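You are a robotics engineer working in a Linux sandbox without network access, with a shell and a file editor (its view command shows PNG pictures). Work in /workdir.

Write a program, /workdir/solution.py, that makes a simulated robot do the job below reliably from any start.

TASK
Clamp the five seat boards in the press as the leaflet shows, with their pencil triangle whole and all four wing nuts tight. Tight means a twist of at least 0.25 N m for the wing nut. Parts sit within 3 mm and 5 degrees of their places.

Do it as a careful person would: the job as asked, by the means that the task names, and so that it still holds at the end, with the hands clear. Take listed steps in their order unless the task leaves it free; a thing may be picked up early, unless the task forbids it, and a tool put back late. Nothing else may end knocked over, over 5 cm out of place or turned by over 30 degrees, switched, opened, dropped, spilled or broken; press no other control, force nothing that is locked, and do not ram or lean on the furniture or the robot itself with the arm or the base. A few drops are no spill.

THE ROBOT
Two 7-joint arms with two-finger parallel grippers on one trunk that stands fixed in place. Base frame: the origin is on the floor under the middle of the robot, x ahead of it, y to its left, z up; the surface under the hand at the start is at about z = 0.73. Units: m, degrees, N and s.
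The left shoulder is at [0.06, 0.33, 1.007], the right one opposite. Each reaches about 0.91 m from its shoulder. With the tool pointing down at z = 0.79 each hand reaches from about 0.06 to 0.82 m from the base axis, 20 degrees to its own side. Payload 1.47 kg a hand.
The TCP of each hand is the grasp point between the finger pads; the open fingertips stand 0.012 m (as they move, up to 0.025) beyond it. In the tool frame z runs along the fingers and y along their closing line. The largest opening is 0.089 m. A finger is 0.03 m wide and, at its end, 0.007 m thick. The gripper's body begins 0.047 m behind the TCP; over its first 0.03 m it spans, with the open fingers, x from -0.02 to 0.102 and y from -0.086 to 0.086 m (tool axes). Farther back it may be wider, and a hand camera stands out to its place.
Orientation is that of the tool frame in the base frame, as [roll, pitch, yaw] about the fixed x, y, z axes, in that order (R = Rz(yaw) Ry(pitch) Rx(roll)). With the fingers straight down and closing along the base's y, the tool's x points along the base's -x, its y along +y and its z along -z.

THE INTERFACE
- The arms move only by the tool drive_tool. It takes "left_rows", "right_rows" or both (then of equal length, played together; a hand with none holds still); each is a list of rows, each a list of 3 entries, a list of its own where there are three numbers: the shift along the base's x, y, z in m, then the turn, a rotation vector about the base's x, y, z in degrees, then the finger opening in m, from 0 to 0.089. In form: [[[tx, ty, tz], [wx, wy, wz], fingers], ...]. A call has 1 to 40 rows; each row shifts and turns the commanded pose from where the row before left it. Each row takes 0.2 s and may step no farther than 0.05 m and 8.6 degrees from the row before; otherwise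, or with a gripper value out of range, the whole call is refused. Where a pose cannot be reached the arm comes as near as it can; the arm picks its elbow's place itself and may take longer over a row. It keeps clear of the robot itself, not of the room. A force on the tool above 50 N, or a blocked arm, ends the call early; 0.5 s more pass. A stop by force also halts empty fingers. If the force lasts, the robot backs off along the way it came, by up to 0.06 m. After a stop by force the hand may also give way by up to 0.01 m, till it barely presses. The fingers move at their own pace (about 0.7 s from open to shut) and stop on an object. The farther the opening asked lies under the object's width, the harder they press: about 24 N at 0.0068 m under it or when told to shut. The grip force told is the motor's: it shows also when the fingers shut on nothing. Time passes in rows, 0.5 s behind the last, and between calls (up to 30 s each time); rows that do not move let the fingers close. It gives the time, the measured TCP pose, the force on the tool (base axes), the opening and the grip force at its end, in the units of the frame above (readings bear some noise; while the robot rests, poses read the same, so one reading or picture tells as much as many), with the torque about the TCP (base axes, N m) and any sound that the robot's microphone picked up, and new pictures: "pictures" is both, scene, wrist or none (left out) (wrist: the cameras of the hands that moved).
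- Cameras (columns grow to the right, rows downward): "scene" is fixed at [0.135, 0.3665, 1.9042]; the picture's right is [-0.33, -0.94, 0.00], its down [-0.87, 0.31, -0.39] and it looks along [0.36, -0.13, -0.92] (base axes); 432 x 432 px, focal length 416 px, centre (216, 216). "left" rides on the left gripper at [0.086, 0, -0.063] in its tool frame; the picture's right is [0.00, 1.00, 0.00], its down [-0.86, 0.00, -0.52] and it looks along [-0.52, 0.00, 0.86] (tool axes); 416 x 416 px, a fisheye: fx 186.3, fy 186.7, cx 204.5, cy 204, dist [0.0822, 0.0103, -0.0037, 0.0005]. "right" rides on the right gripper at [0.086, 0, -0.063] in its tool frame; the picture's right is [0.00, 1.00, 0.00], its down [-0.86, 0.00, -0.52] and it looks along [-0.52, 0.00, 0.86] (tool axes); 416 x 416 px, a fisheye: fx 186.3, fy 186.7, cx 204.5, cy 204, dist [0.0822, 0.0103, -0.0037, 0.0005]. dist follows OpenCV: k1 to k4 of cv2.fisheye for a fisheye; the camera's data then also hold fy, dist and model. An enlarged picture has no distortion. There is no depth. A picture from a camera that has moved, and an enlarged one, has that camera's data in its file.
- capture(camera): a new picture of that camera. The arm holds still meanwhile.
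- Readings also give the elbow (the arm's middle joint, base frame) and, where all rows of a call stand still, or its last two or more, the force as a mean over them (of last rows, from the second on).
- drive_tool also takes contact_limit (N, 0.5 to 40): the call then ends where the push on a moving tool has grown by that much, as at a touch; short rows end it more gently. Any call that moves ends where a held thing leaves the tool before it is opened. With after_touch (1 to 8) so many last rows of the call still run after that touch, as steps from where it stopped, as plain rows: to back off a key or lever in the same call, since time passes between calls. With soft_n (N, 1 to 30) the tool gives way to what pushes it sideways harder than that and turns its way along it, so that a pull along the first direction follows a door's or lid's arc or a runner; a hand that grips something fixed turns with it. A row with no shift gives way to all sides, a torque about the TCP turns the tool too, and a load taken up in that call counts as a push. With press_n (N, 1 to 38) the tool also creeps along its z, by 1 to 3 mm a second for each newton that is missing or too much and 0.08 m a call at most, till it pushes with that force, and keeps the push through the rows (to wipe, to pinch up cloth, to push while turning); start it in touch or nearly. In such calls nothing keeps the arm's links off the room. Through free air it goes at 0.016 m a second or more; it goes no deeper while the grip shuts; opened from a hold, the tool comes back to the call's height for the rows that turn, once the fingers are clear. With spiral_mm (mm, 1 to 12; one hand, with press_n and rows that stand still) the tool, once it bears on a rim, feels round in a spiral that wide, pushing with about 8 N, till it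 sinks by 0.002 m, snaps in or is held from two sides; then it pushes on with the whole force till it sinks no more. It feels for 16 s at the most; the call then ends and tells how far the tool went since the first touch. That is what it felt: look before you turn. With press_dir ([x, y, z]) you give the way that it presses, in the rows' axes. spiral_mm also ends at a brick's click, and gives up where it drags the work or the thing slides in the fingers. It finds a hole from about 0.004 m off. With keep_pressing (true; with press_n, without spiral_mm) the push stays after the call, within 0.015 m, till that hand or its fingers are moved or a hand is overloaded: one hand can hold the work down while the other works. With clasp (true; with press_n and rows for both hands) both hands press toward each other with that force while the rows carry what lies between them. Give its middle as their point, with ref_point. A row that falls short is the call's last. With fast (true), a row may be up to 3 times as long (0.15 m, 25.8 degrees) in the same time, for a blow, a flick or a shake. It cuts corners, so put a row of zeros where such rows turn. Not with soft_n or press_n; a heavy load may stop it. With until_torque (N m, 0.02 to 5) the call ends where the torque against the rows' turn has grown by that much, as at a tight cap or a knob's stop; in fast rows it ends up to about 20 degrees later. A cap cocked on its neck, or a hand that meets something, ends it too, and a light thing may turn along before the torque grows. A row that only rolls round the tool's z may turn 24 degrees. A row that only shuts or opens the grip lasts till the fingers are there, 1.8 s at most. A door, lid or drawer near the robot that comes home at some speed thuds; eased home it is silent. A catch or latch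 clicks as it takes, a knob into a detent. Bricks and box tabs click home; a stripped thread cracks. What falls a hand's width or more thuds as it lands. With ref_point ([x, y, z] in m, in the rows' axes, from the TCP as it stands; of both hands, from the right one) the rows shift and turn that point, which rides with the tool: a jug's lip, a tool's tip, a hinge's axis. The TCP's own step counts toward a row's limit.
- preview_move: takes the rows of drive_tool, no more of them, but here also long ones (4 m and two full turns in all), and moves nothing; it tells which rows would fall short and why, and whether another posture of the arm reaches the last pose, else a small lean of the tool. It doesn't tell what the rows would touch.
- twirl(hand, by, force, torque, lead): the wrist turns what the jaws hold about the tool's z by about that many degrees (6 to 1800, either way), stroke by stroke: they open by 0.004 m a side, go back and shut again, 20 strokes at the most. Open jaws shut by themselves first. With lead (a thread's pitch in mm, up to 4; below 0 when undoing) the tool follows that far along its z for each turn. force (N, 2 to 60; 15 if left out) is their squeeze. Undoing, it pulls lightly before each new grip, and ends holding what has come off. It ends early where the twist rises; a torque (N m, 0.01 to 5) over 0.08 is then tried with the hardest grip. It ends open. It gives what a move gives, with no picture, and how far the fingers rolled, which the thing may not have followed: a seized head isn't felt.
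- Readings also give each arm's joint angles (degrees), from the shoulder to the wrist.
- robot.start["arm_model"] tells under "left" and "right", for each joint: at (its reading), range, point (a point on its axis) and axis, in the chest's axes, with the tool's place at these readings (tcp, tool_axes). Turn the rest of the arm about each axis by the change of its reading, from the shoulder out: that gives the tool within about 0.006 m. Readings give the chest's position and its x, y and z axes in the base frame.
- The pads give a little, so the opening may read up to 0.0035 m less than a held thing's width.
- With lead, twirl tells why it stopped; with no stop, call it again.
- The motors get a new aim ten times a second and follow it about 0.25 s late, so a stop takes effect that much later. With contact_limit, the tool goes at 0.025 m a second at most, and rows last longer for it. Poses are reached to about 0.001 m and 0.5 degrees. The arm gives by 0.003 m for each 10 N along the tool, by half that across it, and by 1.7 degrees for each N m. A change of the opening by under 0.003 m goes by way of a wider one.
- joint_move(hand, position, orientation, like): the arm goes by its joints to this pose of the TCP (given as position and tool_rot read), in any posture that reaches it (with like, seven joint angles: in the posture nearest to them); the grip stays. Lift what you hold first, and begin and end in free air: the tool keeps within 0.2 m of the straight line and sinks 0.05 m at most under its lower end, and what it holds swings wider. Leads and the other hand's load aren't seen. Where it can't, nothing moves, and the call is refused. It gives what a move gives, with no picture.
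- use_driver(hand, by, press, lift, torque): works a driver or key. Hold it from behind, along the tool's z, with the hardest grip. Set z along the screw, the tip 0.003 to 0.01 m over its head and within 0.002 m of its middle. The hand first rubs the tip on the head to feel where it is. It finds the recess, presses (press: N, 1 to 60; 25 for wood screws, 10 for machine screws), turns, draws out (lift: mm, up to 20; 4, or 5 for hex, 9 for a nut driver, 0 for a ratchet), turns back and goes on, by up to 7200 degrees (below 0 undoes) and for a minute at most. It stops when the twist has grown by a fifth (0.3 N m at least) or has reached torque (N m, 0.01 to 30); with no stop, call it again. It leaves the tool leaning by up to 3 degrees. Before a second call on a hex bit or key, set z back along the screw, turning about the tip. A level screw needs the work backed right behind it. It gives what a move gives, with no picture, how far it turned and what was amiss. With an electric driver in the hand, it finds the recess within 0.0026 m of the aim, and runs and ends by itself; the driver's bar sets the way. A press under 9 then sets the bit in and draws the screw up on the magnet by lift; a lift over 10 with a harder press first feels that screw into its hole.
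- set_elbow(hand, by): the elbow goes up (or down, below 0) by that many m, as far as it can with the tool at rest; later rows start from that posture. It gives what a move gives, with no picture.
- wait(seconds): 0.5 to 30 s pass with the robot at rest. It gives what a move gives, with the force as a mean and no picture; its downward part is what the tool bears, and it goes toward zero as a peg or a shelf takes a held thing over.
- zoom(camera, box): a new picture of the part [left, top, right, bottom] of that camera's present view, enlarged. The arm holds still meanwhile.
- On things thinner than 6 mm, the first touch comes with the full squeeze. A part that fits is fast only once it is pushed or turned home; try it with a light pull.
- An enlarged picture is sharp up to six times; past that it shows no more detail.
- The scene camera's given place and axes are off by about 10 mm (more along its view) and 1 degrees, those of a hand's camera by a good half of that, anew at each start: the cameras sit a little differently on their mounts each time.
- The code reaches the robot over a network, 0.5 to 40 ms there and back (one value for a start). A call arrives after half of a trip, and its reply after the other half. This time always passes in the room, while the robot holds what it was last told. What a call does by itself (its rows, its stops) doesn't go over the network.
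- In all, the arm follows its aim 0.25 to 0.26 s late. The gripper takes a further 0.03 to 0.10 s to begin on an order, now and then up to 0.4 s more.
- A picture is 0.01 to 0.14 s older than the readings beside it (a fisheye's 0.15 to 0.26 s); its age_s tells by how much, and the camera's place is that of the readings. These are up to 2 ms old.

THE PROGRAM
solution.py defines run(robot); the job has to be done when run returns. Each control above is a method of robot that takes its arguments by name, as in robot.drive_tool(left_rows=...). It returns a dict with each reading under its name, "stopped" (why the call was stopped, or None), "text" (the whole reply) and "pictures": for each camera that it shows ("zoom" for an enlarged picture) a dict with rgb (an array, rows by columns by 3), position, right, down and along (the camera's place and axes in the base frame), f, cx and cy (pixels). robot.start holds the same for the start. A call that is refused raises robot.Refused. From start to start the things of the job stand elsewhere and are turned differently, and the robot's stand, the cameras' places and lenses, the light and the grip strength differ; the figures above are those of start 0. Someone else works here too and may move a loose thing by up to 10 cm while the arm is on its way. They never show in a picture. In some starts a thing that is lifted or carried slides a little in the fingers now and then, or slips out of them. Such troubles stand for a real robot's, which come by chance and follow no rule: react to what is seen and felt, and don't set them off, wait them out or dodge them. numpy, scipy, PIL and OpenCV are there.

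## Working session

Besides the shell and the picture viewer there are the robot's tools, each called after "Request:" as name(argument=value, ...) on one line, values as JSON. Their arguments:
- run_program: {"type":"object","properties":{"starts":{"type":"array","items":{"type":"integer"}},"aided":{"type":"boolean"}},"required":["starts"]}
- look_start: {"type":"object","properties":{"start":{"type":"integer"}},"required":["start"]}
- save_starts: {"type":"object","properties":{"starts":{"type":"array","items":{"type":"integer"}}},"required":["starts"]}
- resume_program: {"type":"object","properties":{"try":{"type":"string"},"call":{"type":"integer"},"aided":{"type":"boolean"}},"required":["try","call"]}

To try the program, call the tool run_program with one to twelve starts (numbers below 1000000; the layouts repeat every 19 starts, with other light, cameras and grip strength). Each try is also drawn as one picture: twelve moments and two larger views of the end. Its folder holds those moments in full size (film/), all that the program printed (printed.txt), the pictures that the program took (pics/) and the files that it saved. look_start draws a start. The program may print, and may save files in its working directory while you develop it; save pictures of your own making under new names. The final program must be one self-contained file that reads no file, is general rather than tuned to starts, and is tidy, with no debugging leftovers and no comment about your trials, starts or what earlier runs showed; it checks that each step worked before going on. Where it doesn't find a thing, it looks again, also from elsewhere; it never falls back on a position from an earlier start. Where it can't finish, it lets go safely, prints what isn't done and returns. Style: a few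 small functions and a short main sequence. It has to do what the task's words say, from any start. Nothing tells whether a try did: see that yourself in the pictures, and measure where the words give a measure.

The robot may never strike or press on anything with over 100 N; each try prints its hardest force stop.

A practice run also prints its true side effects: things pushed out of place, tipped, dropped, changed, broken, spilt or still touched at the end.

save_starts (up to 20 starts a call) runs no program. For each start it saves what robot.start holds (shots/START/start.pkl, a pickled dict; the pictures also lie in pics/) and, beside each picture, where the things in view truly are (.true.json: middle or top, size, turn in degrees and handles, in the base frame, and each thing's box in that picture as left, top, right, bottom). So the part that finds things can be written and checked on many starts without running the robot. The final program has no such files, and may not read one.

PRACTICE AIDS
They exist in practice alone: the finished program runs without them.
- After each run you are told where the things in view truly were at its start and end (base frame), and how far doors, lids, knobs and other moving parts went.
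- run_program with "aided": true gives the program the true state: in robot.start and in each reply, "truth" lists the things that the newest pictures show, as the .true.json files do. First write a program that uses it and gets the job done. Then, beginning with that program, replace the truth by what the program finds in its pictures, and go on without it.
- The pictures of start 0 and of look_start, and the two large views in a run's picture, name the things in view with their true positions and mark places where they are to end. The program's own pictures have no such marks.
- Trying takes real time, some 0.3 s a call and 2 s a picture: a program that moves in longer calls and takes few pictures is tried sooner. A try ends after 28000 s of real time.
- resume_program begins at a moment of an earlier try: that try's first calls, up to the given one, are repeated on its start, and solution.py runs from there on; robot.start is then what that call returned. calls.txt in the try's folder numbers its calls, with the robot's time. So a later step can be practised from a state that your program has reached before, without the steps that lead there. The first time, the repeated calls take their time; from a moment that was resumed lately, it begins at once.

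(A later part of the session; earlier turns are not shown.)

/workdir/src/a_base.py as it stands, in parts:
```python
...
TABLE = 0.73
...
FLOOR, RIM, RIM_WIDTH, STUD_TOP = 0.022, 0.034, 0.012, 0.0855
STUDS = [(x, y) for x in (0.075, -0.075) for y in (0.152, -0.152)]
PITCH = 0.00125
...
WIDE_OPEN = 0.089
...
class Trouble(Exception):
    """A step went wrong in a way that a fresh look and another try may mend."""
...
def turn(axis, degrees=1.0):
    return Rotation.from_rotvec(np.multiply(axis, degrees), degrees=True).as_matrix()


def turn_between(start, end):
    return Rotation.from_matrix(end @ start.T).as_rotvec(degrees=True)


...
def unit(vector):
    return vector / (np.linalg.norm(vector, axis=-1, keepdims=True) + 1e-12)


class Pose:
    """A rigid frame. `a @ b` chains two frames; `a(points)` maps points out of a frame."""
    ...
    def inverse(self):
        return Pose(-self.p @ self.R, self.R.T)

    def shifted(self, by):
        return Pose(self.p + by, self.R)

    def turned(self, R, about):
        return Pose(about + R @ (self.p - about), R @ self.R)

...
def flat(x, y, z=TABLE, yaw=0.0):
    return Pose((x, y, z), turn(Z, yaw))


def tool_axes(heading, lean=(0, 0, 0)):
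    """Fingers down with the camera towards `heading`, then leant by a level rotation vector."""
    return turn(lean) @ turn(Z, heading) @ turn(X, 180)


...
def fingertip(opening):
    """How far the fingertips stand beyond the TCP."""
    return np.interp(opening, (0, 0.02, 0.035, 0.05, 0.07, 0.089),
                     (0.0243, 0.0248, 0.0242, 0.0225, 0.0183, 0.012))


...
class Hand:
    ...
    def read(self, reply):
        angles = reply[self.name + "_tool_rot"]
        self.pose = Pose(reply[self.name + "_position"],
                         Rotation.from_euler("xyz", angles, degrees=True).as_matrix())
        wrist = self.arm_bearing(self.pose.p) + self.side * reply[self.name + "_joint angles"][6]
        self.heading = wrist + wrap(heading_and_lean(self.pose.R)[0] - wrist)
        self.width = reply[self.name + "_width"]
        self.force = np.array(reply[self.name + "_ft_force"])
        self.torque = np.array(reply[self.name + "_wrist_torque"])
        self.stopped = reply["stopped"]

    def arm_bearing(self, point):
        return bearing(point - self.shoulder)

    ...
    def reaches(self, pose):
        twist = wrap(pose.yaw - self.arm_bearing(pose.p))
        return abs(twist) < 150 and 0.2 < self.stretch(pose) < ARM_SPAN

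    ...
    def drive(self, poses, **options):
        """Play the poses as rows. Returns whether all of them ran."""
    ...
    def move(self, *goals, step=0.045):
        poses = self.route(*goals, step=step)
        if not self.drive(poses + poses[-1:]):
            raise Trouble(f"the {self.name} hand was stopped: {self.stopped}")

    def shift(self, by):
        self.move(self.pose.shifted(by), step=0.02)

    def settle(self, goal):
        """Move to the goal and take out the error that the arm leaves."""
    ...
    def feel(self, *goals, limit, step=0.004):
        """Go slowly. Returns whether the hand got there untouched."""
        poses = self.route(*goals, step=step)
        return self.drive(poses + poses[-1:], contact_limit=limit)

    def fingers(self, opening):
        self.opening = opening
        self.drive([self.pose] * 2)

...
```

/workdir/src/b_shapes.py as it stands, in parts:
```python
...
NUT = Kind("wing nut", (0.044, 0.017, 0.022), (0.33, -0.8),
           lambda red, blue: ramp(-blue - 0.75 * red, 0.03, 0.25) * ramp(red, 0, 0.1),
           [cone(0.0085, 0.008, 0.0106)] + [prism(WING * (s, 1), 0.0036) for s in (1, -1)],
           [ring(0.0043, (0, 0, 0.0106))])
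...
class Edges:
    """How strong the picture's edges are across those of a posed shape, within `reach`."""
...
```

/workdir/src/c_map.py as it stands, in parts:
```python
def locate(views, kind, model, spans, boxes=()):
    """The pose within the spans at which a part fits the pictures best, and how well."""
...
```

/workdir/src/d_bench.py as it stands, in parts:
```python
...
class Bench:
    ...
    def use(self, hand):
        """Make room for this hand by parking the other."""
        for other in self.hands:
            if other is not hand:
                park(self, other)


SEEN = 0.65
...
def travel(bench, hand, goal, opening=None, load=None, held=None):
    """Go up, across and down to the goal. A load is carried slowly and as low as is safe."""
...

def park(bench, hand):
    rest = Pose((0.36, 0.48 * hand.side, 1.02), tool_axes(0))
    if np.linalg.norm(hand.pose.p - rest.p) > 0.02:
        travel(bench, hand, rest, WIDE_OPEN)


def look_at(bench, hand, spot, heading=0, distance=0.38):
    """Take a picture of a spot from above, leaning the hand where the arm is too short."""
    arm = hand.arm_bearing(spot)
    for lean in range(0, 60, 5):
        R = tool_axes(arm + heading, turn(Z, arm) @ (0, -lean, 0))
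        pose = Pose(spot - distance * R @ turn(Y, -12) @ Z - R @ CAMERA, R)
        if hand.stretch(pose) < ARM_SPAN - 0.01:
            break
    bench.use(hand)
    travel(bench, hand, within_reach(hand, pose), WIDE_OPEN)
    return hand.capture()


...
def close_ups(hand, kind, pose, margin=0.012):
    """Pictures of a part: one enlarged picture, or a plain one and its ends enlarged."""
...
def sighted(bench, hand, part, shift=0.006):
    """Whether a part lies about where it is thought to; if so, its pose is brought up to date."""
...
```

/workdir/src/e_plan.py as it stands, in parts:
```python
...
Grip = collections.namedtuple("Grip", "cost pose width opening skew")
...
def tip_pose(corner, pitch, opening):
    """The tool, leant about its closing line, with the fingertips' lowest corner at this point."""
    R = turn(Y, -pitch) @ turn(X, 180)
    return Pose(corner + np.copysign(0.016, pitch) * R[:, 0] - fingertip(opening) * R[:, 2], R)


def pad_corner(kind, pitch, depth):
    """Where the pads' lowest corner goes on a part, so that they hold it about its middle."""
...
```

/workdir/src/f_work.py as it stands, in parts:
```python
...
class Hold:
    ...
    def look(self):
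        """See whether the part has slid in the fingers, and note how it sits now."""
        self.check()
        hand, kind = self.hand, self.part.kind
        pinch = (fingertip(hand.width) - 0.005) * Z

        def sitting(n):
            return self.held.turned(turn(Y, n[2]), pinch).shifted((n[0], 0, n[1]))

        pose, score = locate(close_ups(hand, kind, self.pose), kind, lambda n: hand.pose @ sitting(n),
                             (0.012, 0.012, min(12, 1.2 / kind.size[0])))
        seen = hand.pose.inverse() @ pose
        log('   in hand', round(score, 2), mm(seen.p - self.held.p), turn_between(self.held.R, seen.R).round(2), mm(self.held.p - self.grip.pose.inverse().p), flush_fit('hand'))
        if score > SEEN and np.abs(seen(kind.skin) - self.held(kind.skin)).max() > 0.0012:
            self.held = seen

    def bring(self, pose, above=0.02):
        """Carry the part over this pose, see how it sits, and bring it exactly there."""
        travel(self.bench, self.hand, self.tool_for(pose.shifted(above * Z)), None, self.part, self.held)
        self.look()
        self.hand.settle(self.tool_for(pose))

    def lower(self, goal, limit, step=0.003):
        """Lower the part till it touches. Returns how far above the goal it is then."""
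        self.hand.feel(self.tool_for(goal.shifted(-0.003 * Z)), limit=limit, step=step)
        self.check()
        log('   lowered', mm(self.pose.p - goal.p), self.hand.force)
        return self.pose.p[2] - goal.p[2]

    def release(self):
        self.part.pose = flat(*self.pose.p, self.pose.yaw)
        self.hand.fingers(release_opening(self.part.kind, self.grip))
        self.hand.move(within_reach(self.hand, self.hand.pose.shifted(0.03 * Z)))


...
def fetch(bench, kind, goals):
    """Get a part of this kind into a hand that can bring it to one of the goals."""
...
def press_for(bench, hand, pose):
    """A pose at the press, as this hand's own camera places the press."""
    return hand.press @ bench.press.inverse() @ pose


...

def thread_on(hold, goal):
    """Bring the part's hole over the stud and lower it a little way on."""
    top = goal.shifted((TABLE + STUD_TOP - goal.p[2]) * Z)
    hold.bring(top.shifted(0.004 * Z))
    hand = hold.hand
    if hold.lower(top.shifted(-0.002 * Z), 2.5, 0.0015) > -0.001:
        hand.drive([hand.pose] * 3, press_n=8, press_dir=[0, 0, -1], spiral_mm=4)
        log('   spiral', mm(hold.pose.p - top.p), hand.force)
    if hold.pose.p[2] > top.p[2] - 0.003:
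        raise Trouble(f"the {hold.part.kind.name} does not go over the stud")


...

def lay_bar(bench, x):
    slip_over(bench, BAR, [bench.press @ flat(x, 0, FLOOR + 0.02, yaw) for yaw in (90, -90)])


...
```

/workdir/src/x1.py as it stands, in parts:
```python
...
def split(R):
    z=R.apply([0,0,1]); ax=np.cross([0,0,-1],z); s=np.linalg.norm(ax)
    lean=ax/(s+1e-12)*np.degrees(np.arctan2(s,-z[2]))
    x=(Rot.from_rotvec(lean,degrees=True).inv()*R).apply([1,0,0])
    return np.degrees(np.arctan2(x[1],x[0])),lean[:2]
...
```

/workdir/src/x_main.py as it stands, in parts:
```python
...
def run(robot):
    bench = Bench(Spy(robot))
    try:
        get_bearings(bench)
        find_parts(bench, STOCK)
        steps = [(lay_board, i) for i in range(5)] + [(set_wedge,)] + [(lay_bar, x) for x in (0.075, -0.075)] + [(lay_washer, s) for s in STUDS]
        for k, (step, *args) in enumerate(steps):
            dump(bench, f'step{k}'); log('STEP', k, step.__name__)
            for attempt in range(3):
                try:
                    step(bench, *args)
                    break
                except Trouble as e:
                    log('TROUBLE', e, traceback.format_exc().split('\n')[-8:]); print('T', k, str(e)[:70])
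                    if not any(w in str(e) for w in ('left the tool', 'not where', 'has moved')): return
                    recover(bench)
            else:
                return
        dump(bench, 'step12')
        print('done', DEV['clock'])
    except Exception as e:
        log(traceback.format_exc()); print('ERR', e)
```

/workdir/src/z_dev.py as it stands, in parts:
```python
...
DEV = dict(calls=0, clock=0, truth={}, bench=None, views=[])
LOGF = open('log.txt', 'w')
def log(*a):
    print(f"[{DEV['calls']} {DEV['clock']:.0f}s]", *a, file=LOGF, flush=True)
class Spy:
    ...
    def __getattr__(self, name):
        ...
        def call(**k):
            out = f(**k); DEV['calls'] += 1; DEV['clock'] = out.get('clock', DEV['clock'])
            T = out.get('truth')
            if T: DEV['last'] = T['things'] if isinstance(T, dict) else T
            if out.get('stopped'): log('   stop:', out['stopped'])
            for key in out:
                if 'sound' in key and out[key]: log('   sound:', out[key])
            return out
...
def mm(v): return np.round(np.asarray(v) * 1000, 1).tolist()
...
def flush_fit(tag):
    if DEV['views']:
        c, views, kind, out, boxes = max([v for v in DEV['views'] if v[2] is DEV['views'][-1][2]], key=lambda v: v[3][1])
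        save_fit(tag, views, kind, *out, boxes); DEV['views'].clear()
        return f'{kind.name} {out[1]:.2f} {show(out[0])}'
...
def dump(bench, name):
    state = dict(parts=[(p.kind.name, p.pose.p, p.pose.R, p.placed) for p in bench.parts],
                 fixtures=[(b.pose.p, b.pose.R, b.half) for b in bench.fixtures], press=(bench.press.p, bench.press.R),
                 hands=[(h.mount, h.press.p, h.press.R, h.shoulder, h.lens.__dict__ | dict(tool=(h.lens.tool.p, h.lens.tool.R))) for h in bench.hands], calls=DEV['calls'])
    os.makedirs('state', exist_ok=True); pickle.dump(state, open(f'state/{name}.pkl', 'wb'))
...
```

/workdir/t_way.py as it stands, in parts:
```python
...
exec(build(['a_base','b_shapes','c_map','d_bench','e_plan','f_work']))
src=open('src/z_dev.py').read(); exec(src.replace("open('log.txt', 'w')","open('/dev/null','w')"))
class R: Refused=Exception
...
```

View /workdir/m.png

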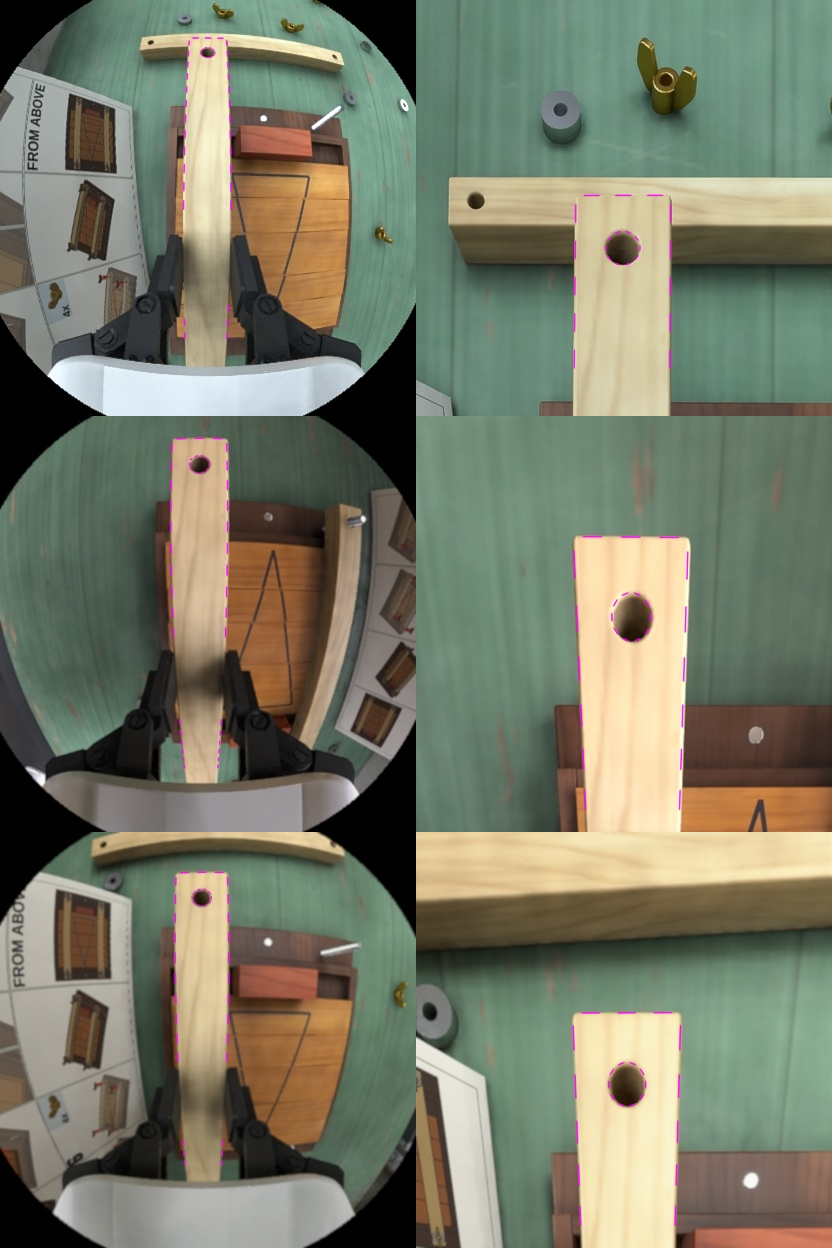

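```bash
cd /workdir; for s in 5 8 6 14 3; do echo -n "$s: "; grep -h "in hand" runs/014_start$s/log.txt | sed -E 's/.*in hand ([0-9.]+) \[([^]]*)\] \[ *[-0-9.]+ +([-0-9.]+) .*\] \[[^]]*\] ([a-z]+).*/\4 \1 (\2) \3;/; s/, -?0.0,//' | tr '\n' ' '; echo; done; grep -h -E "pushed|gap" runs/014_start8/log.txt | cut -c1-80 | head -12; grep -h "left the tool" -B3 runs/014_start8/log.txt | cut -c1-150 | head -5
```

```text
5: board 1.0 (0.1 -0.0) -0.13; board 1.0 (0.5 0.3) -0.32; board 1.0 (-0.1 5.1) -0.27; board 1.0 (0.1 -0.2) -0.26; board 1.0 (-0.4 2.5) -0.15; board 1.0 (0.3 0.3) -0.36; wedge 0.79 (2.2 -3.1) -2.58; wedge 0.78 (-0.4 0.2) -0.54; bar 0.85 (1.8 4.6) -0.34; 
8: board 1.0 (0.2 0.3) -0.17; board 1.0 (-4.6 4.9) -4.94; board 1.0 (-0.4 4.0) 0.13; board 1.0 (0.1 0.2) 0.02; board 1.0 (0.4 0.3) -0.04; 
6: board 1.0 (0.4 -0.3) 0.18; board 1.0 (0.0 -0.9) 0.07; board 1.0 (0.1 -0.4) 0.2; board 1.0 (0.1 -0.5) 0.04; board 1.0 (0.2 -0.4) 0.12; board 1.0 (0.3 0.0) -0.32; wedge 1.0 (-1.4 -0.1) -2.04; wedge 0.9 (-0.3 0.1) -0.55; bar 1.0 (1.6 -1.5) -1.48; 
14: board 1.0 (0.4 0.1) 0.01; board 1.0 (0.4 0.2) -0.45; board 1.0 (0.4 0.2) -0.08; board 1.0 (0.1 0.0) -0.1; board 1.0 (0.3 -0.0) -0.07; board 1.0 (0.4 0.1) -0.5; wedge 0.81 (-0.1 -0.1) -0.02; bar 0.89 (0.1 1.2) -0.57; bar 0.9 (2.1 4.5) -0.35; 
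3: board 0.98 (0.3 0.3) 0.06; board 0.98 (0.4 0.5) -0.19; board 1.0 (-0.1 0.8) -0.05; board 0.96 (0.3 0.4) -0.14; board 1.0 (0.2 0.2) 0.07; board 1.0 (0.4 -0.2) -0.17; board 1.0 (0.3 0.6) -0.11; wedge 0.87 (0.1 -0.4) 0.22; bar 0.92 (0.1 1.1) 0.26; bar 0.98 (0.3 -0.6) -1.01; 
[125 143s]    gap [0.3, -23.8, 0.0]
[127 152s]    pushed [0.6, 1.2, 0.8] [ 0.  -3.1  0.4]
[133 155s]    gap [0.9, 0.0, 0.0]
[199 224s]    gap [0.1, -24.6, 0.0]
[201 232s]    pushed [-0.9, 0.9, 0.3] [ 1.2 -5.2 -0.1]
[207 236s]    gap [0.1, 0.2, 0.0]
[243 279s]    gap [-0.0, -25.5, 0.0]
[245 288s]    pushed [-0.3, 1.1, 1.1] [ 0.5 -4.   0.5]
[251 292s]    gap [0.3, 0.6, 0.0]
[287 331s]    gap [-0.2, -24.4, 0.0]
[289 340s]    pushed [-1.7, 1.2, 1.3] [ 0.6 -4.2  0.1]
[295 343s]    gap [0.4, -0.1, 0.0]
[299 347s] sighted True board 5 1.00 [385.8, 410.8, 730.0] yaw -51.2 tilt 0.0
[307 353s] sighted True board 5 1.00 [385.6, 410.7, 730.0] yaw -51.2 tilt 0.0
[315 359s] sighted True board 5 1.00 [385.1, 410.6, 730.0] yaw -51.1 tilt 0.0
[316 367s]    stop: stopped in row 36 (left hand): the held thing left the tool; the commanded pose is now the measured one
[316 367s] TROUBLE the left hand was stopped: stopped in row 36 (left hand): the held thing left the tool; the commanded pose is now the measured one 
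```

```bash
cd /workdir && python - <<'EOF'
p='src/a_base.py'; s=open(p).read()
s=s.replace("""        wrist = self.arm_bearing(self.pose.p) + self.side * reply[self.name + "_joint angles"][6]
""","""        self.joints = np.array(reply[self.name + "_joint angles"])
        wrist = self.arm_bearing(self.pose.p) + self.side * self.joints[6]
""")
open(p,'w').write(s)

p='src/d_bench.py'; s=open(p).read()
a=s.index("def park("); b=s.index("def look_at(")
s=s[:a]+'''def park(bench, hand):
    """Bring the hand to rest beside the table's middle, with the arm in its usual posture."""
    rest = Pose((0.36, 0.48 * hand.side, 1.02), tool_axes(0))
    usual = np.array([51, -58, -51, 130, -41, 94, 15]) * np.resize((1, hand.side), 7) * (1, 1, hand.side, hand.side, hand.side, hand.side, hand.side)
    if np.linalg.norm(hand.pose.p - rest.p) > 0.02:
        travel(bench, hand, rest, WIDE_OPEN)
    if hand.joints[5] < 0 or np.abs(hand.joints - usual).max() > 75:
        log('UNWIND', hand.name, hand.joints, mm(hand.pose.p))
        hand.read(hand.robot.joint_move(hand=hand.name, position=rest.p.tolist(), orientation=[180, 0, 0],
                                        like=usual.tolist()))
        log('   ->', hand.joints, mm(hand.pose.p))


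'''+s[b:]
s=s.replace("""    usual = np.array([51, -58, -51, 130, -41, 94, 15]) * np.resize((1, hand.side), 7) * (1, 1, hand.side, hand.side, hand.side, hand.side, hand.side)
""","""    usual = np.array([51, 0, 0, 130, 0, 94, 0]) + hand.side * np.array([0, -58, -51, 0, -41, 0, 15])
""")
s=s.replace('''        """Make room for this hand by parking the other."""
        for other in self.hands:
            if other is not hand:
                park(self, other)
''','''        """Get a hand ready: park the other one, and this one too if its wrist has turned over."""
        for other in self.hands:
            if other is not hand or hand.joints[5] < 0:
                park(self, other)
''')
open(p,'w').write(s)

p='src/f_work.py'; s=open(p).read()
a=s.index("        pinch = (fingertip"); b=s.index("    def bring(")
s=s[:a]+'''        pinch, down = (fingertip(hand.width) - 0.005) * Z, unit(-Z @ hand.pose.R * (1, 0, 1))

        def sitting(n):
            slid = n[0] * down + n[1] * np.cross(Y, down)
            return hand.pose @ self.held.turned(turn(Y, n[2]), pinch).shifted(slid)

        views = close_ups(hand, kind, self.pose, 0.016)
        pose, score = locate(views, kind, sitting, (0.012, 0.0015, min(15, 1.5 / kind.size[0])))
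        moved = np.concatenate([Edges(view, kind.shape, self.pose, 0.001).shift(pose) for view in views])
        seen = hand.pose.inverse() @ pose
        log('   in hand', round(score, 2), mm(pose.p - self.pose.p), turn_between(self.held.R, seen.R).round(2), 'moved', mm(np.abs(moved).max()), flush_fit('hand'))
        if score > SEEN and np.abs(moved).max() > 0.001:
            self.held = hand.pose.inverse() @ pose

'''+s[b:]
a=s.index("def thread_on("); b=s.index("def lay_bar(")
s=s[:a]+'''def over_stud(hold, goal):
    """Bring the part's hole to just above the stud."""
    top = goal.shifted((TABLE + STUD_TOP - goal.p[2]) * Z)
    hold.bring(top.shifted(0.006 * Z))
    return top


def slip_over(bench, kind, goals):
    hold, goal = fetch(bench, kind, goals)
    hand, goal = hold.hand, press_for(bench, hold.hand, goal)
    over_stud(hold, goal)
    if hold.lower(goal, 4) > 0.007:
        hand.drive([hand.pose] * 3, press_n=8, press_dir=[0, 0, -1], spiral_mm=4)
        log('   spiral', mm(hold.pose.p - goal.p), hand.force)
        if hold.lower(hold.pose.shifted((goal.p[2] - hold.pose.p[2]) * Z), 6) > 0.007:
            raise Trouble(f"the {kind.name} does not go over the stud")
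    hold.release()
    hold.part.pose, hold.part.placed = goal, True
    sighted(bench, hold.hand, hold.part, 0.003)


'''+s[b:]
s+='''

# ---------------------------------------------------------------- the wing nuts

def screwed(pose, stud, degrees):
    """The pose, turned clockwise about the stud and lowered as the thread leads."""
    return pose.turned(turn(Z, -degrees), stud).shifted(-degrees / 360 * PITCH * Z)


def stroke_length(hand, tool, stud):
    """How far the hand can turn a nut from this pose of the tool."""
    return 10 * next((k - 1 for k in range(28) if not hand.reaches(screwed(tool, stud, 10 * k))), 27)


def twist(hand, stud):
    """The torque with which the hand turns the nut on this stud."""
    return hand.torque[2] + np.cross(hand.pose.p - stud, hand.force)[2]


def wring(hand, stud, degrees, step, **options):
    """Turn the tool about the stud. Returns how far it went."""
    before = hand.heading
    poses = [screwed(hand.pose, stud, angle) for angle in np.linspace(0, degrees, int(degrees / step) + 2)[1:]]
    hand.drive(poses, **options)
    log('   wring', degrees, round(before - hand.heading, 1), 'twist', round(twist(hand, stud), 3), hand.torque, hand.force, hand.width, mm(hand.pose.p - stud))
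    return before - hand.heading


def start_nut(bench, stud, first):
    goals = [bench.press @ flat(*stud, STUD_TOP, yaw) for yaw in range(0, 360, 10)]
    hold, goal = fetch(bench, NUT, goals)
    hand, goal = hold.hand, press_for(bench, hold.hand, goal)
    over_stud(hold, goal)
    hold.lower(goal.shifted(-0.002 * Z), 2.5, 0.0015)
    log('   room', stroke_length(hand, hand.pose, goal.p))
    for _ in range(3):
        hand.drive([hand.pose] * 2, press_n=4, press_dir=[0, 0, -1])
        log('   pressed', mm(hold.pose.p - goal.p), hand.force)
        wring(hand, goal.p, min(first, stroke_length(hand, hand.pose, goal.p)), 6, press_n=4, press_dir=[0, 0, -1])
        log('   turned', mm(hold.pose.p - goal.p))
        free = hand.feel(hand.pose.shifted(0.005 * Z), limit=7, step=0.001)
        log('   pull', free, mm(hold.pose.p - goal.p), hand.force)
        if not free:
            hold.part.pose, hold.part.placed = flat(*goal.p[:2], goal.p[2] - 0.002, hold.pose.yaw), True
            return hand, hold.part
    raise Trouble("the wing nut does not take the thread")


@functools.cache
def wing_grips():
    """Grips that turn a nut on its stud: on the flats of its wings, or across their tips."""
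    found = []
    for pitch, side in itertools.product((0, 8, 16, 24, 32, 40), (0, 90, 180, 270)):
        width, R = (0.043 if side % 180 else 0.004), turn(Y, -pitch) @ turn(X, 180)
        pose = (Pose(0.015 * Z - (fingertip(width) - 0.008) * R[:, 2], R) if side % 180
                else tip_pose(pad_corner(NUT, pitch, 0), pitch, width))
        found.append(Grip(pitch, Pose(R=turn(Z, side)) @ pose, width, 0.056, 0))
    return found


def grip_wings(bench, hand, nut):
    """Take a new hold of a nut on its stud. Returns the hand and how far it can turn the nut."""
    def merit(way):
        other, grip = way
        stud = press_for(bench, other, nut.pose) if other is not hand else nut.pose
        return stroke_length(other, stud @ grip.pose, stud.p) - 2 * grip.cost - 80 * (other is not hand)

    other, grip = max(itertools.product([hand], wing_grips()), key=merit)
    hand.fingers(grip.opening)
    start = nut.pose @ grip.pose
    hand.move(start)
    hand.settle(start)
    hand.fingers(0)
    log('   grip', grip.cost, grip.width, hand.width, hand.force, hand.torque, hand.joints)
    if abs(hand.width - grip.width) > 0.006:
        raise Trouble("the wing nut is not between the fingers")
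    return stroke_length(hand, start, nut.pose.p)


def screw_on(bench, stud, first=100):
    hand, nut = start_nut(bench, stud, first)
    total = 0
    while total < 3600:
        room = grip_wings(bench, hand, nut)
        gone = wring(hand, nut.pose.p, room, 8 if total < 1700 else 4, until_torque=0.1)
        nut.pose, total = screwed(nut.pose, nut.pose.p, gone), total + gone
        if hand.stopped:
            break
    log('SEATED after', total)
    for _ in range(25):
        if stroke_length(hand, hand.pose, nut.pose.p) < 10:
            grip_wings(bench, hand, nut)
        nut.pose = screwed(nut.pose, nut.pose.p, wring(hand, nut.pose.p, 4, 1))
        if abs(twist(hand, nut.pose.p)) > 0.45:
            break
    hand.fingers(0.056)
    hand.shift(0.04 * Z)
    nut.pose = flat(*nut.pose.p[:2], TABLE + FLOOR + 0.054, nut.pose.yaw)
    sighted(bench, hand, nut, 0.003)
'''
open(p,'w').write(s)
p='src/x_main.py'; s=open(p).read()
s=s.replace("+ [(lay_washer, s) for s in STUDS]","+ [(lay_washer, s) for s in STUDS] + [(screw_on, s, a) for s, a in zip(STUDS[::-1], (30, 50, 100, 100))]")
s=s.replace("        dump(bench, 'step12')\n","        dump(bench, 'step16')\n")
open(p,'w').write(s)
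p='src/z_dev.py'; s=open(p).read()
s=s.replace("""            if out.get('stopped'): log('   stop:', out['stopped'])
""","""            if out.get('stopped'): log('   stop:', out['stopped'][:90].replace('the force on the tool changed by as much as was asked', 'touch'))
            if name in ('drive_tool', 'joint_move'):
                h = k.get('hand') or ('left' if 'left_rows' in k else 'right')
                print(DEV['calls'], h, out[h + '_position'], out[h + '_tool_rot'], out[h + '_joint angles'], out[h + '_width'], file=JOINTS, flush=True)
                for line in out['text'].split('\\n'):
                    if 'out of reach' in line or 'sound' in line or 'heard' in line: log('   NOTE', line[:200])
""")
s=s.replace("LOGF = open('log.txt', 'w')","LOGF = open('log.txt', 'w'); JOINTS = open('joints.txt', 'w')")
open(p,'w').write(s)
EOF
sed -i "s/open('log.txt', 'w')\",\"open('\/dev\/null','w')\")/open('log.txt', 'w')\",\"open('\/dev\/null','w')\").replace('joints.txt','\/dev\/null')/" t_way.py; ./mk.sh a_base b_shapes c_map d_bench e_plan f_work z_dev x_main && python t_way.py | head -2
```

```text
1592 solution.py
board 1 left 38 0.2
bar left 39 0.2
```

Request:
run_program(starts=[6,14,3,9,18])

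```text
start 6: the program ran to its end; ended at 551 s after 464 calls; force stops 0; side effects: none; picture: runs/016_start6/film.png
truly, at the start (base frame, m): seat board middle [0.655, 0.531, 0.74], turned 4.0 degrees; seat board middle [0.834, 0.54, 0.74], turned 176.0 degrees; seat board middle [0.344, 0.474, 0.74], turned 159.0 degrees; seat board middle [0.748, 0.546, 0.74], turned 180.0 degrees; seat board middle [0.568, 0.536, 0.74], turned -5.0 degrees; wedge block middle [0.802, -0.302, 0.753], turned -163.0 degrees; clamping bar middle [0.622, -0.031, 0.743], turned -7.0 degrees; clamping bar middle [0.697, -0.11, 0.743], turned 2.0 degrees; thick washer middle [0.686, -0.344, 0.734], turned -55.0 degrees; thick washer middle [0.443, -0.124, 0.734], turned -76.0 degrees; thick washer middle [0.747, -0.198, 0.734], turned 8.0 degrees; thick washer middle [0.839, -0.056, 0.734], turned 178.0 degrees; wing nut middle [0.681, -0.202, 0.741], turned -148.0 degrees; wing nut middle [0.392, 0.085, 0.741], turned -86.0 degrees; wing nut middle [0.725, -0.263, 0.741], turned -78.0 degrees; wing nut middle [0.608, -0.216, 0.741], turned -64.0 degrees
truly, at the end (base frame, m): seat board middle [0.646, 0.298, 0.762], turned -90.0 degrees; seat board middle [0.645, 0.256, 0.762], turned -90.0 degrees; seat board middle [0.646, 0.212, 0.762], turned -90.0 degrees; seat board middle [0.645, 0.166, 0.762], turned -90.0 degrees; seat board middle [0.646, 0.124, 0.762], turned -90.0 degrees; wedge block middle [0.646, 0.087, 0.775], turned 90.0 degrees; clamping bar middle [0.622, -0.031, 0.743], turned -7.0 degrees; clamping bar middle [0.697, -0.11, 0.743], turned 2.0 degrees; thick washer middle [0.686, -0.344, 0.734], turned -55.0 degrees; thick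 washer middle [0.443, -0.124, 0.734], turned -76.0 degrees; thick washer middle [0.747, -0.198, 0.734], turned 8.0 degrees; thick washer middle [0.839, -0.056, 0.734], turned 178.0 degrees; wing nut middle [0.681, -0.202, 0.741], turned -148.0 degrees; wing nut middle [0.392, 0.085, 0.741], turned -86.0 degrees; wing nut middle [0.725, -0.263, 0.741], turned -78.0 degrees; wing nut middle [0.608, -0.216, 0.741], turned -64.0 degrees
T 2 the board 3 is not where it was
T 6 the left hand falls short of its goal

start 14: the program ran to its end; ended at 1240 s after 828 calls; force stops 0; side effects: press nut1 is still touched; picture: runs/016_start14/film.png
truly, at the start (base frame, m): seat board middle [0.664, 0.48, 0.74], turned 2.0 degrees; seat board middle [0.9, 0.493, 0.74], turned -123.0 degrees; seat board middle [0.317, 0.432, 0.74], turned -37.0 degrees; seat board middle [0.733, 0.472, 0.74], turned 180.0 degrees; seat board middle [0.539, 0.484, 0.74], turned 30.0 degrees; wedge block middle [0.662, -0.416, 0.753], turned 81.0 degrees; clamping bar middle [0.587, -0.081, 0.743], turned 6.0 degrees; clamping bar middle [0.405, -0.169, 0.743], turned 180.0 degrees; thick washer middle [0.774, -0.35, 0.734], turned -91.0 degrees; thick washer middle [0.864, -0.121, 0.734], turned -43.0 degrees; thick washer middle [0.48, 0.044, 0.734], turned -162.0 degrees; thick washer middle [0.767, -0.28, 0.734], turned -42.0 degrees; wing nut middle [0.395, -0.333, 0.741], turned -122.0 degrees; wing nut middle [0.644, -0.202, 0.741], turned 25.0 degrees; wing nut middle [0.804, -0.128, 0.741], turned -166.0 degrees; wing nut middle [0.516, -0.243, 0.741], turned 167.0 degrees
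truly, at the end (base frame, m): seat board middle [0.646, 0.248, 0.762], turned -90.0 degrees; seat board middle [0.646, 0.206, 0.762], turned -90.0 degrees; seat board middle [0.645, 0.162, 0.762], turned -90.0 degrees; seat board middle [0.646, 0.116, 0.762], turned -90.0 degrees; seat board middle [0.645, 0.074, 0.762], turned -90.0 degrees; wedge block middle [0.645, 0.037, 0.775], turned 90.0 degrees; clamping bar middle [0.57, 0.147, 0.792], turned 90.0 degrees; clamping bar middle [0.721, 0.146, 0.785], turned 90.0 degrees; thick washer middle [0.571, 0.298, 0.819], turned 22.0 degrees; thick washer middle [0.57, -0.006, 0.798], turned 12.0 degrees; thick washer middle [0.72, 0.299, 0.802], turned -106.0 degrees; wing nut middle [0.395, -0.333, 0.741], turned -122.0 degrees; wing nut middle [0.567, 0.297, 0.837], turned -97.0 degrees; back post middle [0.533, -0.623, 0.744], turned -90.0 degrees; leaflet middle [0.922, 0.169, 0.863], turned -88.0 degrees
T 13 the wing nut does not take the thread

start 3: the program ran to its end; ended at 992 s after 746 calls; force stops 0; side effects: none; picture: runs/016_start3/film.png
truly, at the start (base frame, m): seat board middle [0.663, 0.438, 0.74], turned 1.0 degrees; seat board middle [0.891, 0.44, 0.74], turned -40.0 degrees; seat board middle [0.45, 0.272, 0.74], turned 169.0 degrees; seat board middle [0.731, 0.415, 0.74], turned -177.0 degrees; seat board middle [0.572, 0.452, 0.74], turned -10.0 degrees; wedge block middle [0.586, -0.268, 0.753], turned 176.0 degrees; clamping bar middle [0.401, -0.129, 0.743], turned -2.0 degrees; clamping bar middle [0.696, -0.189, 0.743], turned 0.0 degrees; thick washer middle [0.638, -0.32, 0.734], turned 143.0 degrees; thick washer middle [0.693, -0.242, 0.734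], turned 115.0 degrees; thick washer middle [0.336, -0.194, 0.734], turned -167.0 degrees; thick washer middle [0.82, -0.313, 0.734], turned 27.0 degrees; wing nut middle [0.765, -0.371, 0.741], turned -119.0 degrees; wing nut middle [0.341, -0.3, 0.741], turned 105.0 degrees; wing nut middle [0.571, -0.396, 0.741], turned -74.0 degrees; wing nut middle [0.532, -0.256, 0.741], turned 54.0 degrees
truly, at the end (base frame, m): seat board middle [0.645, 0.198, 0.762], turned -90.0 degrees; seat board middle [0.645, 0.156, 0.762], turned -90.0 degrees; seat board middle [0.645, 0.112, 0.762], turned -90.0 degrees; seat board middle [0.646, 0.066, 0.762], turned -90.0 degrees; seat board middle [0.646, 0.024, 0.762], turned -90.0 degrees; wedge block middle [0.646, -0.013, 0.775], turned 90.0 degrees; clamping bar middle [0.72, 0.098, 0.785], turned 90.0 degrees; clamping bar middle [0.571, 0.098, 0.785], turned 90.0 degrees; thick washer middle [0.72, -0.055, 0.802], turned -176.0 degrees; thick washer middle [0.57, 0.248, 0.802], turned -133.0 degrees; thick washer middle [0.721, 0.25, 0.802], turned -85.0 degrees; thick washer middle [0.57, -0.054, 0.802], turned 105.0 degrees; wing nut middle [0.765, -0.371, 0.741], turned -119.0 degrees; wing nut middle [0.57, -0.055, 0.818], turned 1.0 degrees; wing nut middle [0.571, -0.396, 0.741], turned -74.0 degrees; wing nut middle [0.532, -0.256, 0.741], turned 54.0 degrees
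T 12 the left hand falls short of its goal

start 9: the program ran to its end; ended at 231 s after 215 calls; force stops 0; side effects: press board1 is still touched; picture: runs/016_start9/film.png
truly, at the start (base frame, m): seat board middle [0.655, 0.304, 0.74], turned 3.0 degrees; seat board middle [0.836, 0.332, 0.74], turned -161.0 degrees; seat board middle [0.449, 0.347, 0.74], turned -35.0 degrees; seat board middle [0.725, 0.326, 0.74], turned -180.0 degrees; seat board middle [0.587, 0.322, 0.74], turned 0.0 degrees; wedge block middle [0.866, -0.365, 0.753], turned -149.0 degrees; clamping bar middle [0.655, -0.223, 0.743], turned -1.0 degrees; clamping bar middle [0.702, -0.287, 0.743], turned -1.0 degrees; thick washer middle [0.605, -0.36, 0.734], turned -76.0 degrees; thick washer middle [0.58, -0.431, 0.734], turned -35.0 degrees; thick washer middle [0.46, -0.121, 0.734], turned 149.0 degrees; thick washer middle [0.359, -0.245, 0.734], turned -68.0 degrees; wing nut middle [0.779, -0.468, 0.741], turned 42.0 degrees; wing nut middle [0.418, -0.506, 0.741], turned -34.0 degrees; wing nut middle [0.559, -0.503, 0.741], turned -98.0 degrees; wing nut middle [0.498, -0.344, 0.741], turned 47.0 degrees
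truly, at the end (base frame, m): seat board middle [0.646, 0.098, 0.762], turned -90.0 degrees; seat board middle [0.647, 0.032, 0.768], turned -90.0 degrees; seat board middle [0.449, 0.347, 0.74], turned -35.0 degrees; seat board middle [0.46, 0.119, 0.74], turned -180.0 degrees; seat board middle [0.587, 0.322, 0.74], turned 0.0 degrees; wedge block middle [0.866, -0.365, 0.753], turned -149.0 degrees; clamping bar middle [0.655, -0.223, 0.743], turned -1.0 degrees; clamping bar middle [0.702, -0.287, 0.743], turned -1.0 degrees; thick washer middle [0.605, -0.36, 0.734], turned -76.0 degrees; thick washer middle [0.58, -0.431, 0.734], turned -35.0 degrees; thick washer middle [0.46, -0.121, 0.734], turned 149.0 degrees; thick washer middle [0.359, -0.245, 0.734], turned -68.0 degrees; wing nut middle [0.779, -0.468, 0.741], turned 42.0 degrees; wing nut middle [0.418, -0.506, 0.741], turned -34.0 degrees; wing nut middle [0.559, -0.503, 0.741], turned -98.0 degrees; wing nut middle [0.498, -0.344, 0.741], turned 47.0 degrees
T 1 board 2 does not go into the tray

start 18: the program ran to its end; ended at 434 s after 384 calls; force stops 0; side effects: press board4 is still touched; picture: runs/016_start18/film.png
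truly, at the start (base frame, m): seat board middle [0.651, 0.432, 0.74], turned 1.0 degrees; seat board middle [0.873, 0.459, 0.74], turned -29.0 degrees; seat board middle [0.343, 0.39, 0.74], turned 120.0 degrees; seat board middle [0.726, 0.381, 0.74], turned 175.0 degrees; seat board middle [0.535, 0.378, 0.74], turned -3.0 degrees; wedge block middle [0.783, -0.467, 0.753], turned -62.0 degrees; clamping bar middle [0.639, -0.16, 0.743], turned -1.0 degrees; clamping bar middle [0.64, -0.369, 0.743], turned 94.0 degrees; thick washer middle [0.731, -0.328, 0.734], turned 73.0 degrees; thick washer middle [0.403, -0.277, 0.734], turned 60.0 degrees; thick washer middle [0.706, -0.257, 0.734], turned -34.0 degrees; thick washer middle [0.578, -0.277, 0.734], turned 131.0 degrees; wing nut middle [0.335, -0.191, 0.741], turned 3.0 degrees; wing nut middle [0.4, -0.169, 0.741], turned 80.0 degrees; wing nut middle [0.909, -0.353, 0.741], turned -148.0 degrees; wing nut middle [0.744, -0.208, 0.741], turned 173.0 degrees
truly, at the end (base frame, m): seat board middle [0.645, 0.148, 0.762], turned -90.0 degrees; seat board middle [0.645, 0.106, 0.762], turned -90.0 degrees; seat board middle [0.644, 0.062, 0.762], turned -90.0 degrees; seat board middle [0.644, -0.01, 0.762], turned -90.0 degrees; seat board middle [0.636, -0.034, 0.794], turned -88.0 degrees; wedge block middle [0.783, -0.467, 0.753], turned -62.0 degrees; clamping bar middle [0.639, -0.16, 0.743], turned -1.0 degrees; clamping bar middle [0.64, -0.369, 0.743], turned 94.0 degrees; thick washer middle [0.731, -0.328, 0.734], turned 73.0 degrees; thick washer middle [0.403, -0.277, 0.734], turned 60.0 degrees; thick washer middle [0.706, -0.257, 0.734], turned -34.0 degrees; thick washer middle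 [0.578, -0.277, 0.734], turned 131.0 degrees; wing nut middle [0.335, -0.191, 0.741], turned 3.0 degrees; wing nut middle [0.4, -0.169, 0.741], turned 80.0 degrees; wing nut middle [0.909, -0.353, 0.741], turned -148.0 degrees; wing nut middle [0.744, -0.208, 0.741], turned 173.0 degrees
T 4 the left hand falls short of its goal
```

```bash
cd /workdir; cat > lg.sh <<'EOF'
#!/bin/bash
# lg.sh run_start fromstep tail
sed -n "/STEP $2 /,\$p" runs/$1/log.txt | grep -v -E "examine|survey" | sed 's/ tilt 0.0//g; s/stopped in row \([0-9]*\) ([a-z]* hand): /r\1 /; s/; the commanded.*//; s/the torque.*/torque/' | cut -c1-${4:-150} | tail -n $3
EOF
chmod +x lg.sh; ./lg.sh 016_start14 12 200 | head -75
```

```text
[617 798s] STEP 12 screw_on
[617 798s] TAKE wing nut right pitch 0 at [-0.0, -0.0, 37.2] open 0.035 skew 0 from [516.8, -242.0, 730.0] yaw 166.9 [570.7, -5.4, 815.5] yaw -99.8
[620 802s] sighted True wing nut 0.89 [516.0, -242.2, 730.0] yaw 167.0
[626 808s] sighted True wing nut 0.72 [515.4, -242.9, 730.0] yaw 166.4
[632 813s] sighted True wing nut 0.73 [516.3, -242.5, 730.0] yaw 166.3
[634 822s]    in hand 0.82 [-0.3, -1.4, 0.4] [ 0.   -3.79  0.  ] moved 0.1 wing nut 0.82 [569.2, -7.1, 841.1] yaw -100.0 tilt 4.0
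[639 827s]    stop: r7 touch; the 
[639 827s]    lowered [-0.1, -0.1, -0.3] [-0.5 -0.2  0.4]
[639 827s]    room 190
[640 828s]    pressed [-0.1, -0.0, -2.3] [-2.3 -1.8  4.8]
[641 830s]    wring 30 30.0 twist 0.08 [-0.06  0.04  0.08] [-1.9 -1.1  3.3] 0.0044 [-0.7, -0.6, 35.2]
[641 830s]    turned [-0.1, -0.0, -2.4]
[642 832s]    stop: r7 touch; the 
[642 832s]    pull False [-0.1, -0.0, -2.4] [-0.3 -0.8 -2.1]
[649 842s]    grip 0 0.043 0.0436 [-2.1 -1.9  0.6] [ 0.02 -0.02  0.02] [ -0.2  41.4  42.7  90.3 -31.1  60.8 -88.9]
[650 849s]    wring 250 250.0 twist 0.04 [ 0.   -0.02  0.04] [-2.4 -2.2  0.7] 0.0436 [0.2, 0.1, 29.9]
[657 863s]    grip 0 0.004 0.004 [ 0.7 -0.7 -0.3] [-0.05 -0.07  0.03] [  -2.9   42.5   46.6   90.1  -33.4   62.1 -107.8]
[658 871s]    wring 270 270.2 twist -0.05 [ 0.   -0.01 -0.05] [ 0.5  0.9 -1.7] 0.004 [-0.1, -0.0, 35.4]
[665 887s]    grip 0 0.043 0.0435 [0.7 0.  2.6] [0.   0.04 0.01] [  -2.3   42.9   46.    90.3  -34.2   61.7 -107. ]
[666 894s]    wring 270 270.2 twist -0.04 [ 0.01 -0.02 -0.04] [ 0.2 -1.4  1.3] 0.0435 [-0.2, -0.1, 30.1]
[673 908s]    grip 0 0.004 0.0039 [2.2 2.2 0.3] [ 0.03 -0.02 -0.05] [  -2.5   42.7   46.2   89.8  -33.3   62.3 -107.4]
[674 916s]    wring 270 269.9 twist -0.0 [0.02 0.02 0.  ] [ 2.5  0.2 -0.6] 0.0039 [-0.0, 0.2, 35.9]
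[681 930s]    grip 0 0.043 0.0434 [-2.5  0.8  2.4] [ 0.    0.03 -0.02] [  -2.1   43.1   45.7   90.2  -33.9   61.7 -107.2]
[682 937s]    wring 270 269.8 twist 0.037 [0.   0.   0.04] [-3.6  2.1  0.2] 0.0434 [-0.4, -0.6, 30.5]
[689 951s]    grip 0 0.004 0.0041 [ 1.1  2.4 -0.7] [ 0.03 -0.02 -0.02] [  -3.1   42.8   46.9   90.5  -34.2   61.8 -107.5]
[690 959s]    wring 270 270.2 twist 0.008 [0.04 0.02 0.01] [-2.8  1.4  0.3] 0.0041 [-0.1, -0.8, 36.6]
[697 973s]    grip 0 0.043 0.0437 [0.2 0.3 0.6] [-0.01  0.01  0.01] [  -3.1   43.6   46.8   90.7  -35.1   61.1 -106.4]
[698 980s]    wring 270 269.8 twist 0.07 [0.01 0.   0.07] [ 2.3 -1.5 -0.2] 0.0437 [-0.1, -0.0, 29.6]
[705 994s]    grip 0 0.004 0.0039 [0.4 1.2 0. ] [0.   0.   0.07] [  -3.1   43.1   46.8   90.4  -34.    61.7 -107.3]
[707 1010s]    wring 270 269.8 twist -0.01 [ 0.02 -0.06 -0.01] [ 1.   0.5 -2. ] 0.0039 [-0.1, -0.4, 36.2]
[714 1025s]    grip 0 0.043 0.0435 [ 0.9  0.  -0.6] [0.02 0.02 0.02] [  -2.6   43.7   46.1   90.5  -34.9   61.1 -107. ]
[716 1040s]    wring 270 269.9 twist 0.04 [ 0.02 -0.01  0.04] [1.  3.9 0.5] 0.0435 [-0.0, 0.2, 29.1]
[723 1054s]    grip 0 0.004 0.0042 [ 1.2  1.  -0.4] [ 0.05  0.01 -0.03] [  -1.9   42.3   45.    90.6  -32.7   61.1 -108.5]
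[725 1070s]    wring 270 270.0 twist 0.048 [0.02 0.   0.05] [-1.   0.6  0.4] 0.0042 [-0.3, -1.3, 36.8]
[732 1084s]    grip 0 0.043 0.0437 [ 0.4 -0.3  0.8] [-0.04  0.01  0.01] [  -2.4   43.3   45.4   91.2  -34.4   60.  -107.9]
[734 1102s]    wring 270 270.1 twist 0.05 [0.   0.04 0.05] [-0.7 -0.5  0. ] 0.0437 [-0.1, -0.1, 28.9]
[741 1117s]    grip 0 0.004 0.0041 [ 2.1  1.4 -0.4] [ 0.02 -0.03  0.  ] [  -1.5   42.2   44.3   90.8  -32.6   60.5 -108.2]
[742 1118s]    stop: r3 torque
[742 1118s]    wring 270 5.8 twist -0.03 [ 0.04 -0.09 -0.03] [ 1.2 -0.3 -0.1] 0.0041 [0.2, -0.2, 37.6]
[742 1118s] SEATED after 2955.698865532619
[743 1120s]    wring 4 3.5 twist 0.07 [ 0.02 -0.02  0.07] [ 0.3 -0.1 -0.6] 0.0041 [0.2, -0.2, 37.7]
[744 1121s]    wring 4 4.0 twist 0.08 [ 0.04 -0.03  0.08] [ 0.1 -0.1 -0.5] 0.0041 [0.2, -0.2, 37.7]
[745 1123s]    wring 4 4.1 twist 0.07 [0.05 0.07 0.07] [0.8 0.5 0.3] 0.0041 [0.2, -0.2, 37.7]
[746 1124s]    wring 4 3.9 twist 0.1 [0.01 0.02 0.1 ] [ 0.4  1.2 -0.1] 0.0041 [0.2, -0.2, 37.7]
[747 1126s]    wring 4 4.2 twist 0.09 [ 0.   -0.01  0.09] [ 0.8 -0.3  0.1] 0.0041 [0.2, -0.3, 37.7]
[748 1127s]    wring 4 3.9 twist 0.06 [ 0.   -0.01  0.06] [ 0.4 -0.2 -0.7] 0.0041 [0.2, -0.3, 37.7]
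[749 1129s]    wring 4 3.9 twist 0.08 [ 0.   -0.01  0.08] [ 1.  -0.3 -0.5] 0.0041 [0.2, -0.3, 37.6]
[750 1130s]    wring 4 3.9 twist 0.08 [-0.02  0.    0.08] [-0.3  0.   0. ] 0.0041 [0.1, -0.3, 37.7]
[751 1132s]    wring 4 4.0 twist 0.07 [-0.03  0.01  0.07] [ 0.1 -0.7  0.1] 0.0041 [0.1, -0.3, 37.7]
[752 1134s]    wring 4 4.0 twist 0.06 [0.03 0.01 0.06] [0.3 0.3 0.1] 0.0041 [0.1, -0.3, 37.7]
[753 1135s]    wring 4 4.1 twist 0.06 [-0.01 -0.01  0.06] [-0.1  0.8  0.1] 0.0041 [0.1, -0.3, 37.7]
[754 1136s]    wring 4 4.1 twist 0.07 [ 0.04 -0.03  0.07] [0.  0.3 0.5] 0.0041 [0.1, -0.3, 37.7]
[755 1138s]    wring 4 3.9 twist 0.04 [-0.05 -0.04  0.04] [ 1.  -0.2 -0.5] 0.0041 [0.1, -0.3, 37.7]
[756 1140s]    wring 4 4.1 twist 0.11 [0.02 0.   0.11] [-0.5 -0.7  1. ] 0.0041 [0.1, -0.3, 37.7]
[757 1141s]    wring 4 4.0 twist 0.1 [-0.02 -0.02  0.1 ] [ 1.1  0.1 -0.8] 0.0041 [-0.0, -0.3, 37.7]
[758 1143s]    wring 4 4.1 twist 0.1 [-0.02 -0.03  0.1 ] [ 0.   1.2 -0.8] 0.0041 [-0.0, -0.3, 37.7]
[759 1144s]    wring 4 3.9 twist 0.11 [ 0.   -0.01  0.11] [ 0.4 -0.5 -1. ] 0.0041 [-0.0, -0.3, 37.7]
[760 1146s]    wring 4 3.9 twist 0.1 [-0.03  0.    0.1 ] [-1.  -0.2 -0.4] 0.0041 [-0.0, -0.3, 37.7]
[761 1147s]    wring 4 4.1 twist 0.11 [-0.01 -0.01  0.11] [ 0.5  0.  -0.1] 0.0041 [-0.1, -0.3, 37.7]
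[762 1149s]    wring 4 3.9 twist 0.08 [-0.03  0.02  0.08] [ 0.   0.  -0.4] 0.0041 [-0.1, -0.3, 37.7]
[763 1150s]    wring 4 3.9 twist 0.09 [-0.03  0.    0.09] [ 1.  -0.2 -0.2] 0.0041 [-0.1, -0.3, 37.7]
[764 1152s]    wring 4 4.2 twist 0.06 [0.05 0.02 0.06] [-1.2 -2.5  1.2] 0.0041 [-0.1, -0.3, 37.7]
[765 1153s]    wring 4 3.9 twist 0.1 [ 0.01 -0.01  0.1 ] [-0.6 -0.1  0.2] 0.0041 [-0.1, -0.3, 37.7]
[766 1155s]    wring 4 3.9 twist 0.08 [ 0.01 -0.01  0.08] [ 0.3 -0.1  0.5] 0.0041 [-0.1, -0.3, 37.7]
[767 1156s]    wring 4 4.2 twist 0.1 [-0.03  0.01  0.1 ] [ 0.2 -0.9  0.2] 0.0041 [-0.1, -0.3, 37.7]
[770 1159s] sighted True wing nut 0.68 [571.5, -2.9, 806.0] yaw 54.6
[770 1159s] STEP 13 screw_on
[770 1159s] RELAY wing nut right pitch 0 at [0.0, 0.0, 37.2] open 0.055 skew -30 from [644.2, -201.7, 730.0] yaw 24.7 [460.0, 40.0, 730.0] yaw 0.0
[772 1162s] sighted True wing nut 0.73 [643.1, -201.9, 730.0] yaw 24.8
[778 1168s] sighted True wing nut 0.90 [643.0, -202.3, 730.0] yaw 25.0
[784 1173s] sighted False wing nut 0.00 [643.0, -202.3, 730.0] yaw -5.0
[786 1180s]    in hand 0.0 [1.3, -0.0, 6.5] [-0.    1.77  0.  ] moved 3.9 wing nut 0.00 [460.8, 39.7, 764.3] yaw -0.1 tilt 1.7
[791 1186s]    stop: r5 touch; the 
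[791 1186s]    lowered [-0.8, 0.1, 0.1] [ 0.4 -0.2  0. ]
[794 1188s] sighted True wing nut 0.89 [460.0, 41.1, 730.0] yaw -0.0
```

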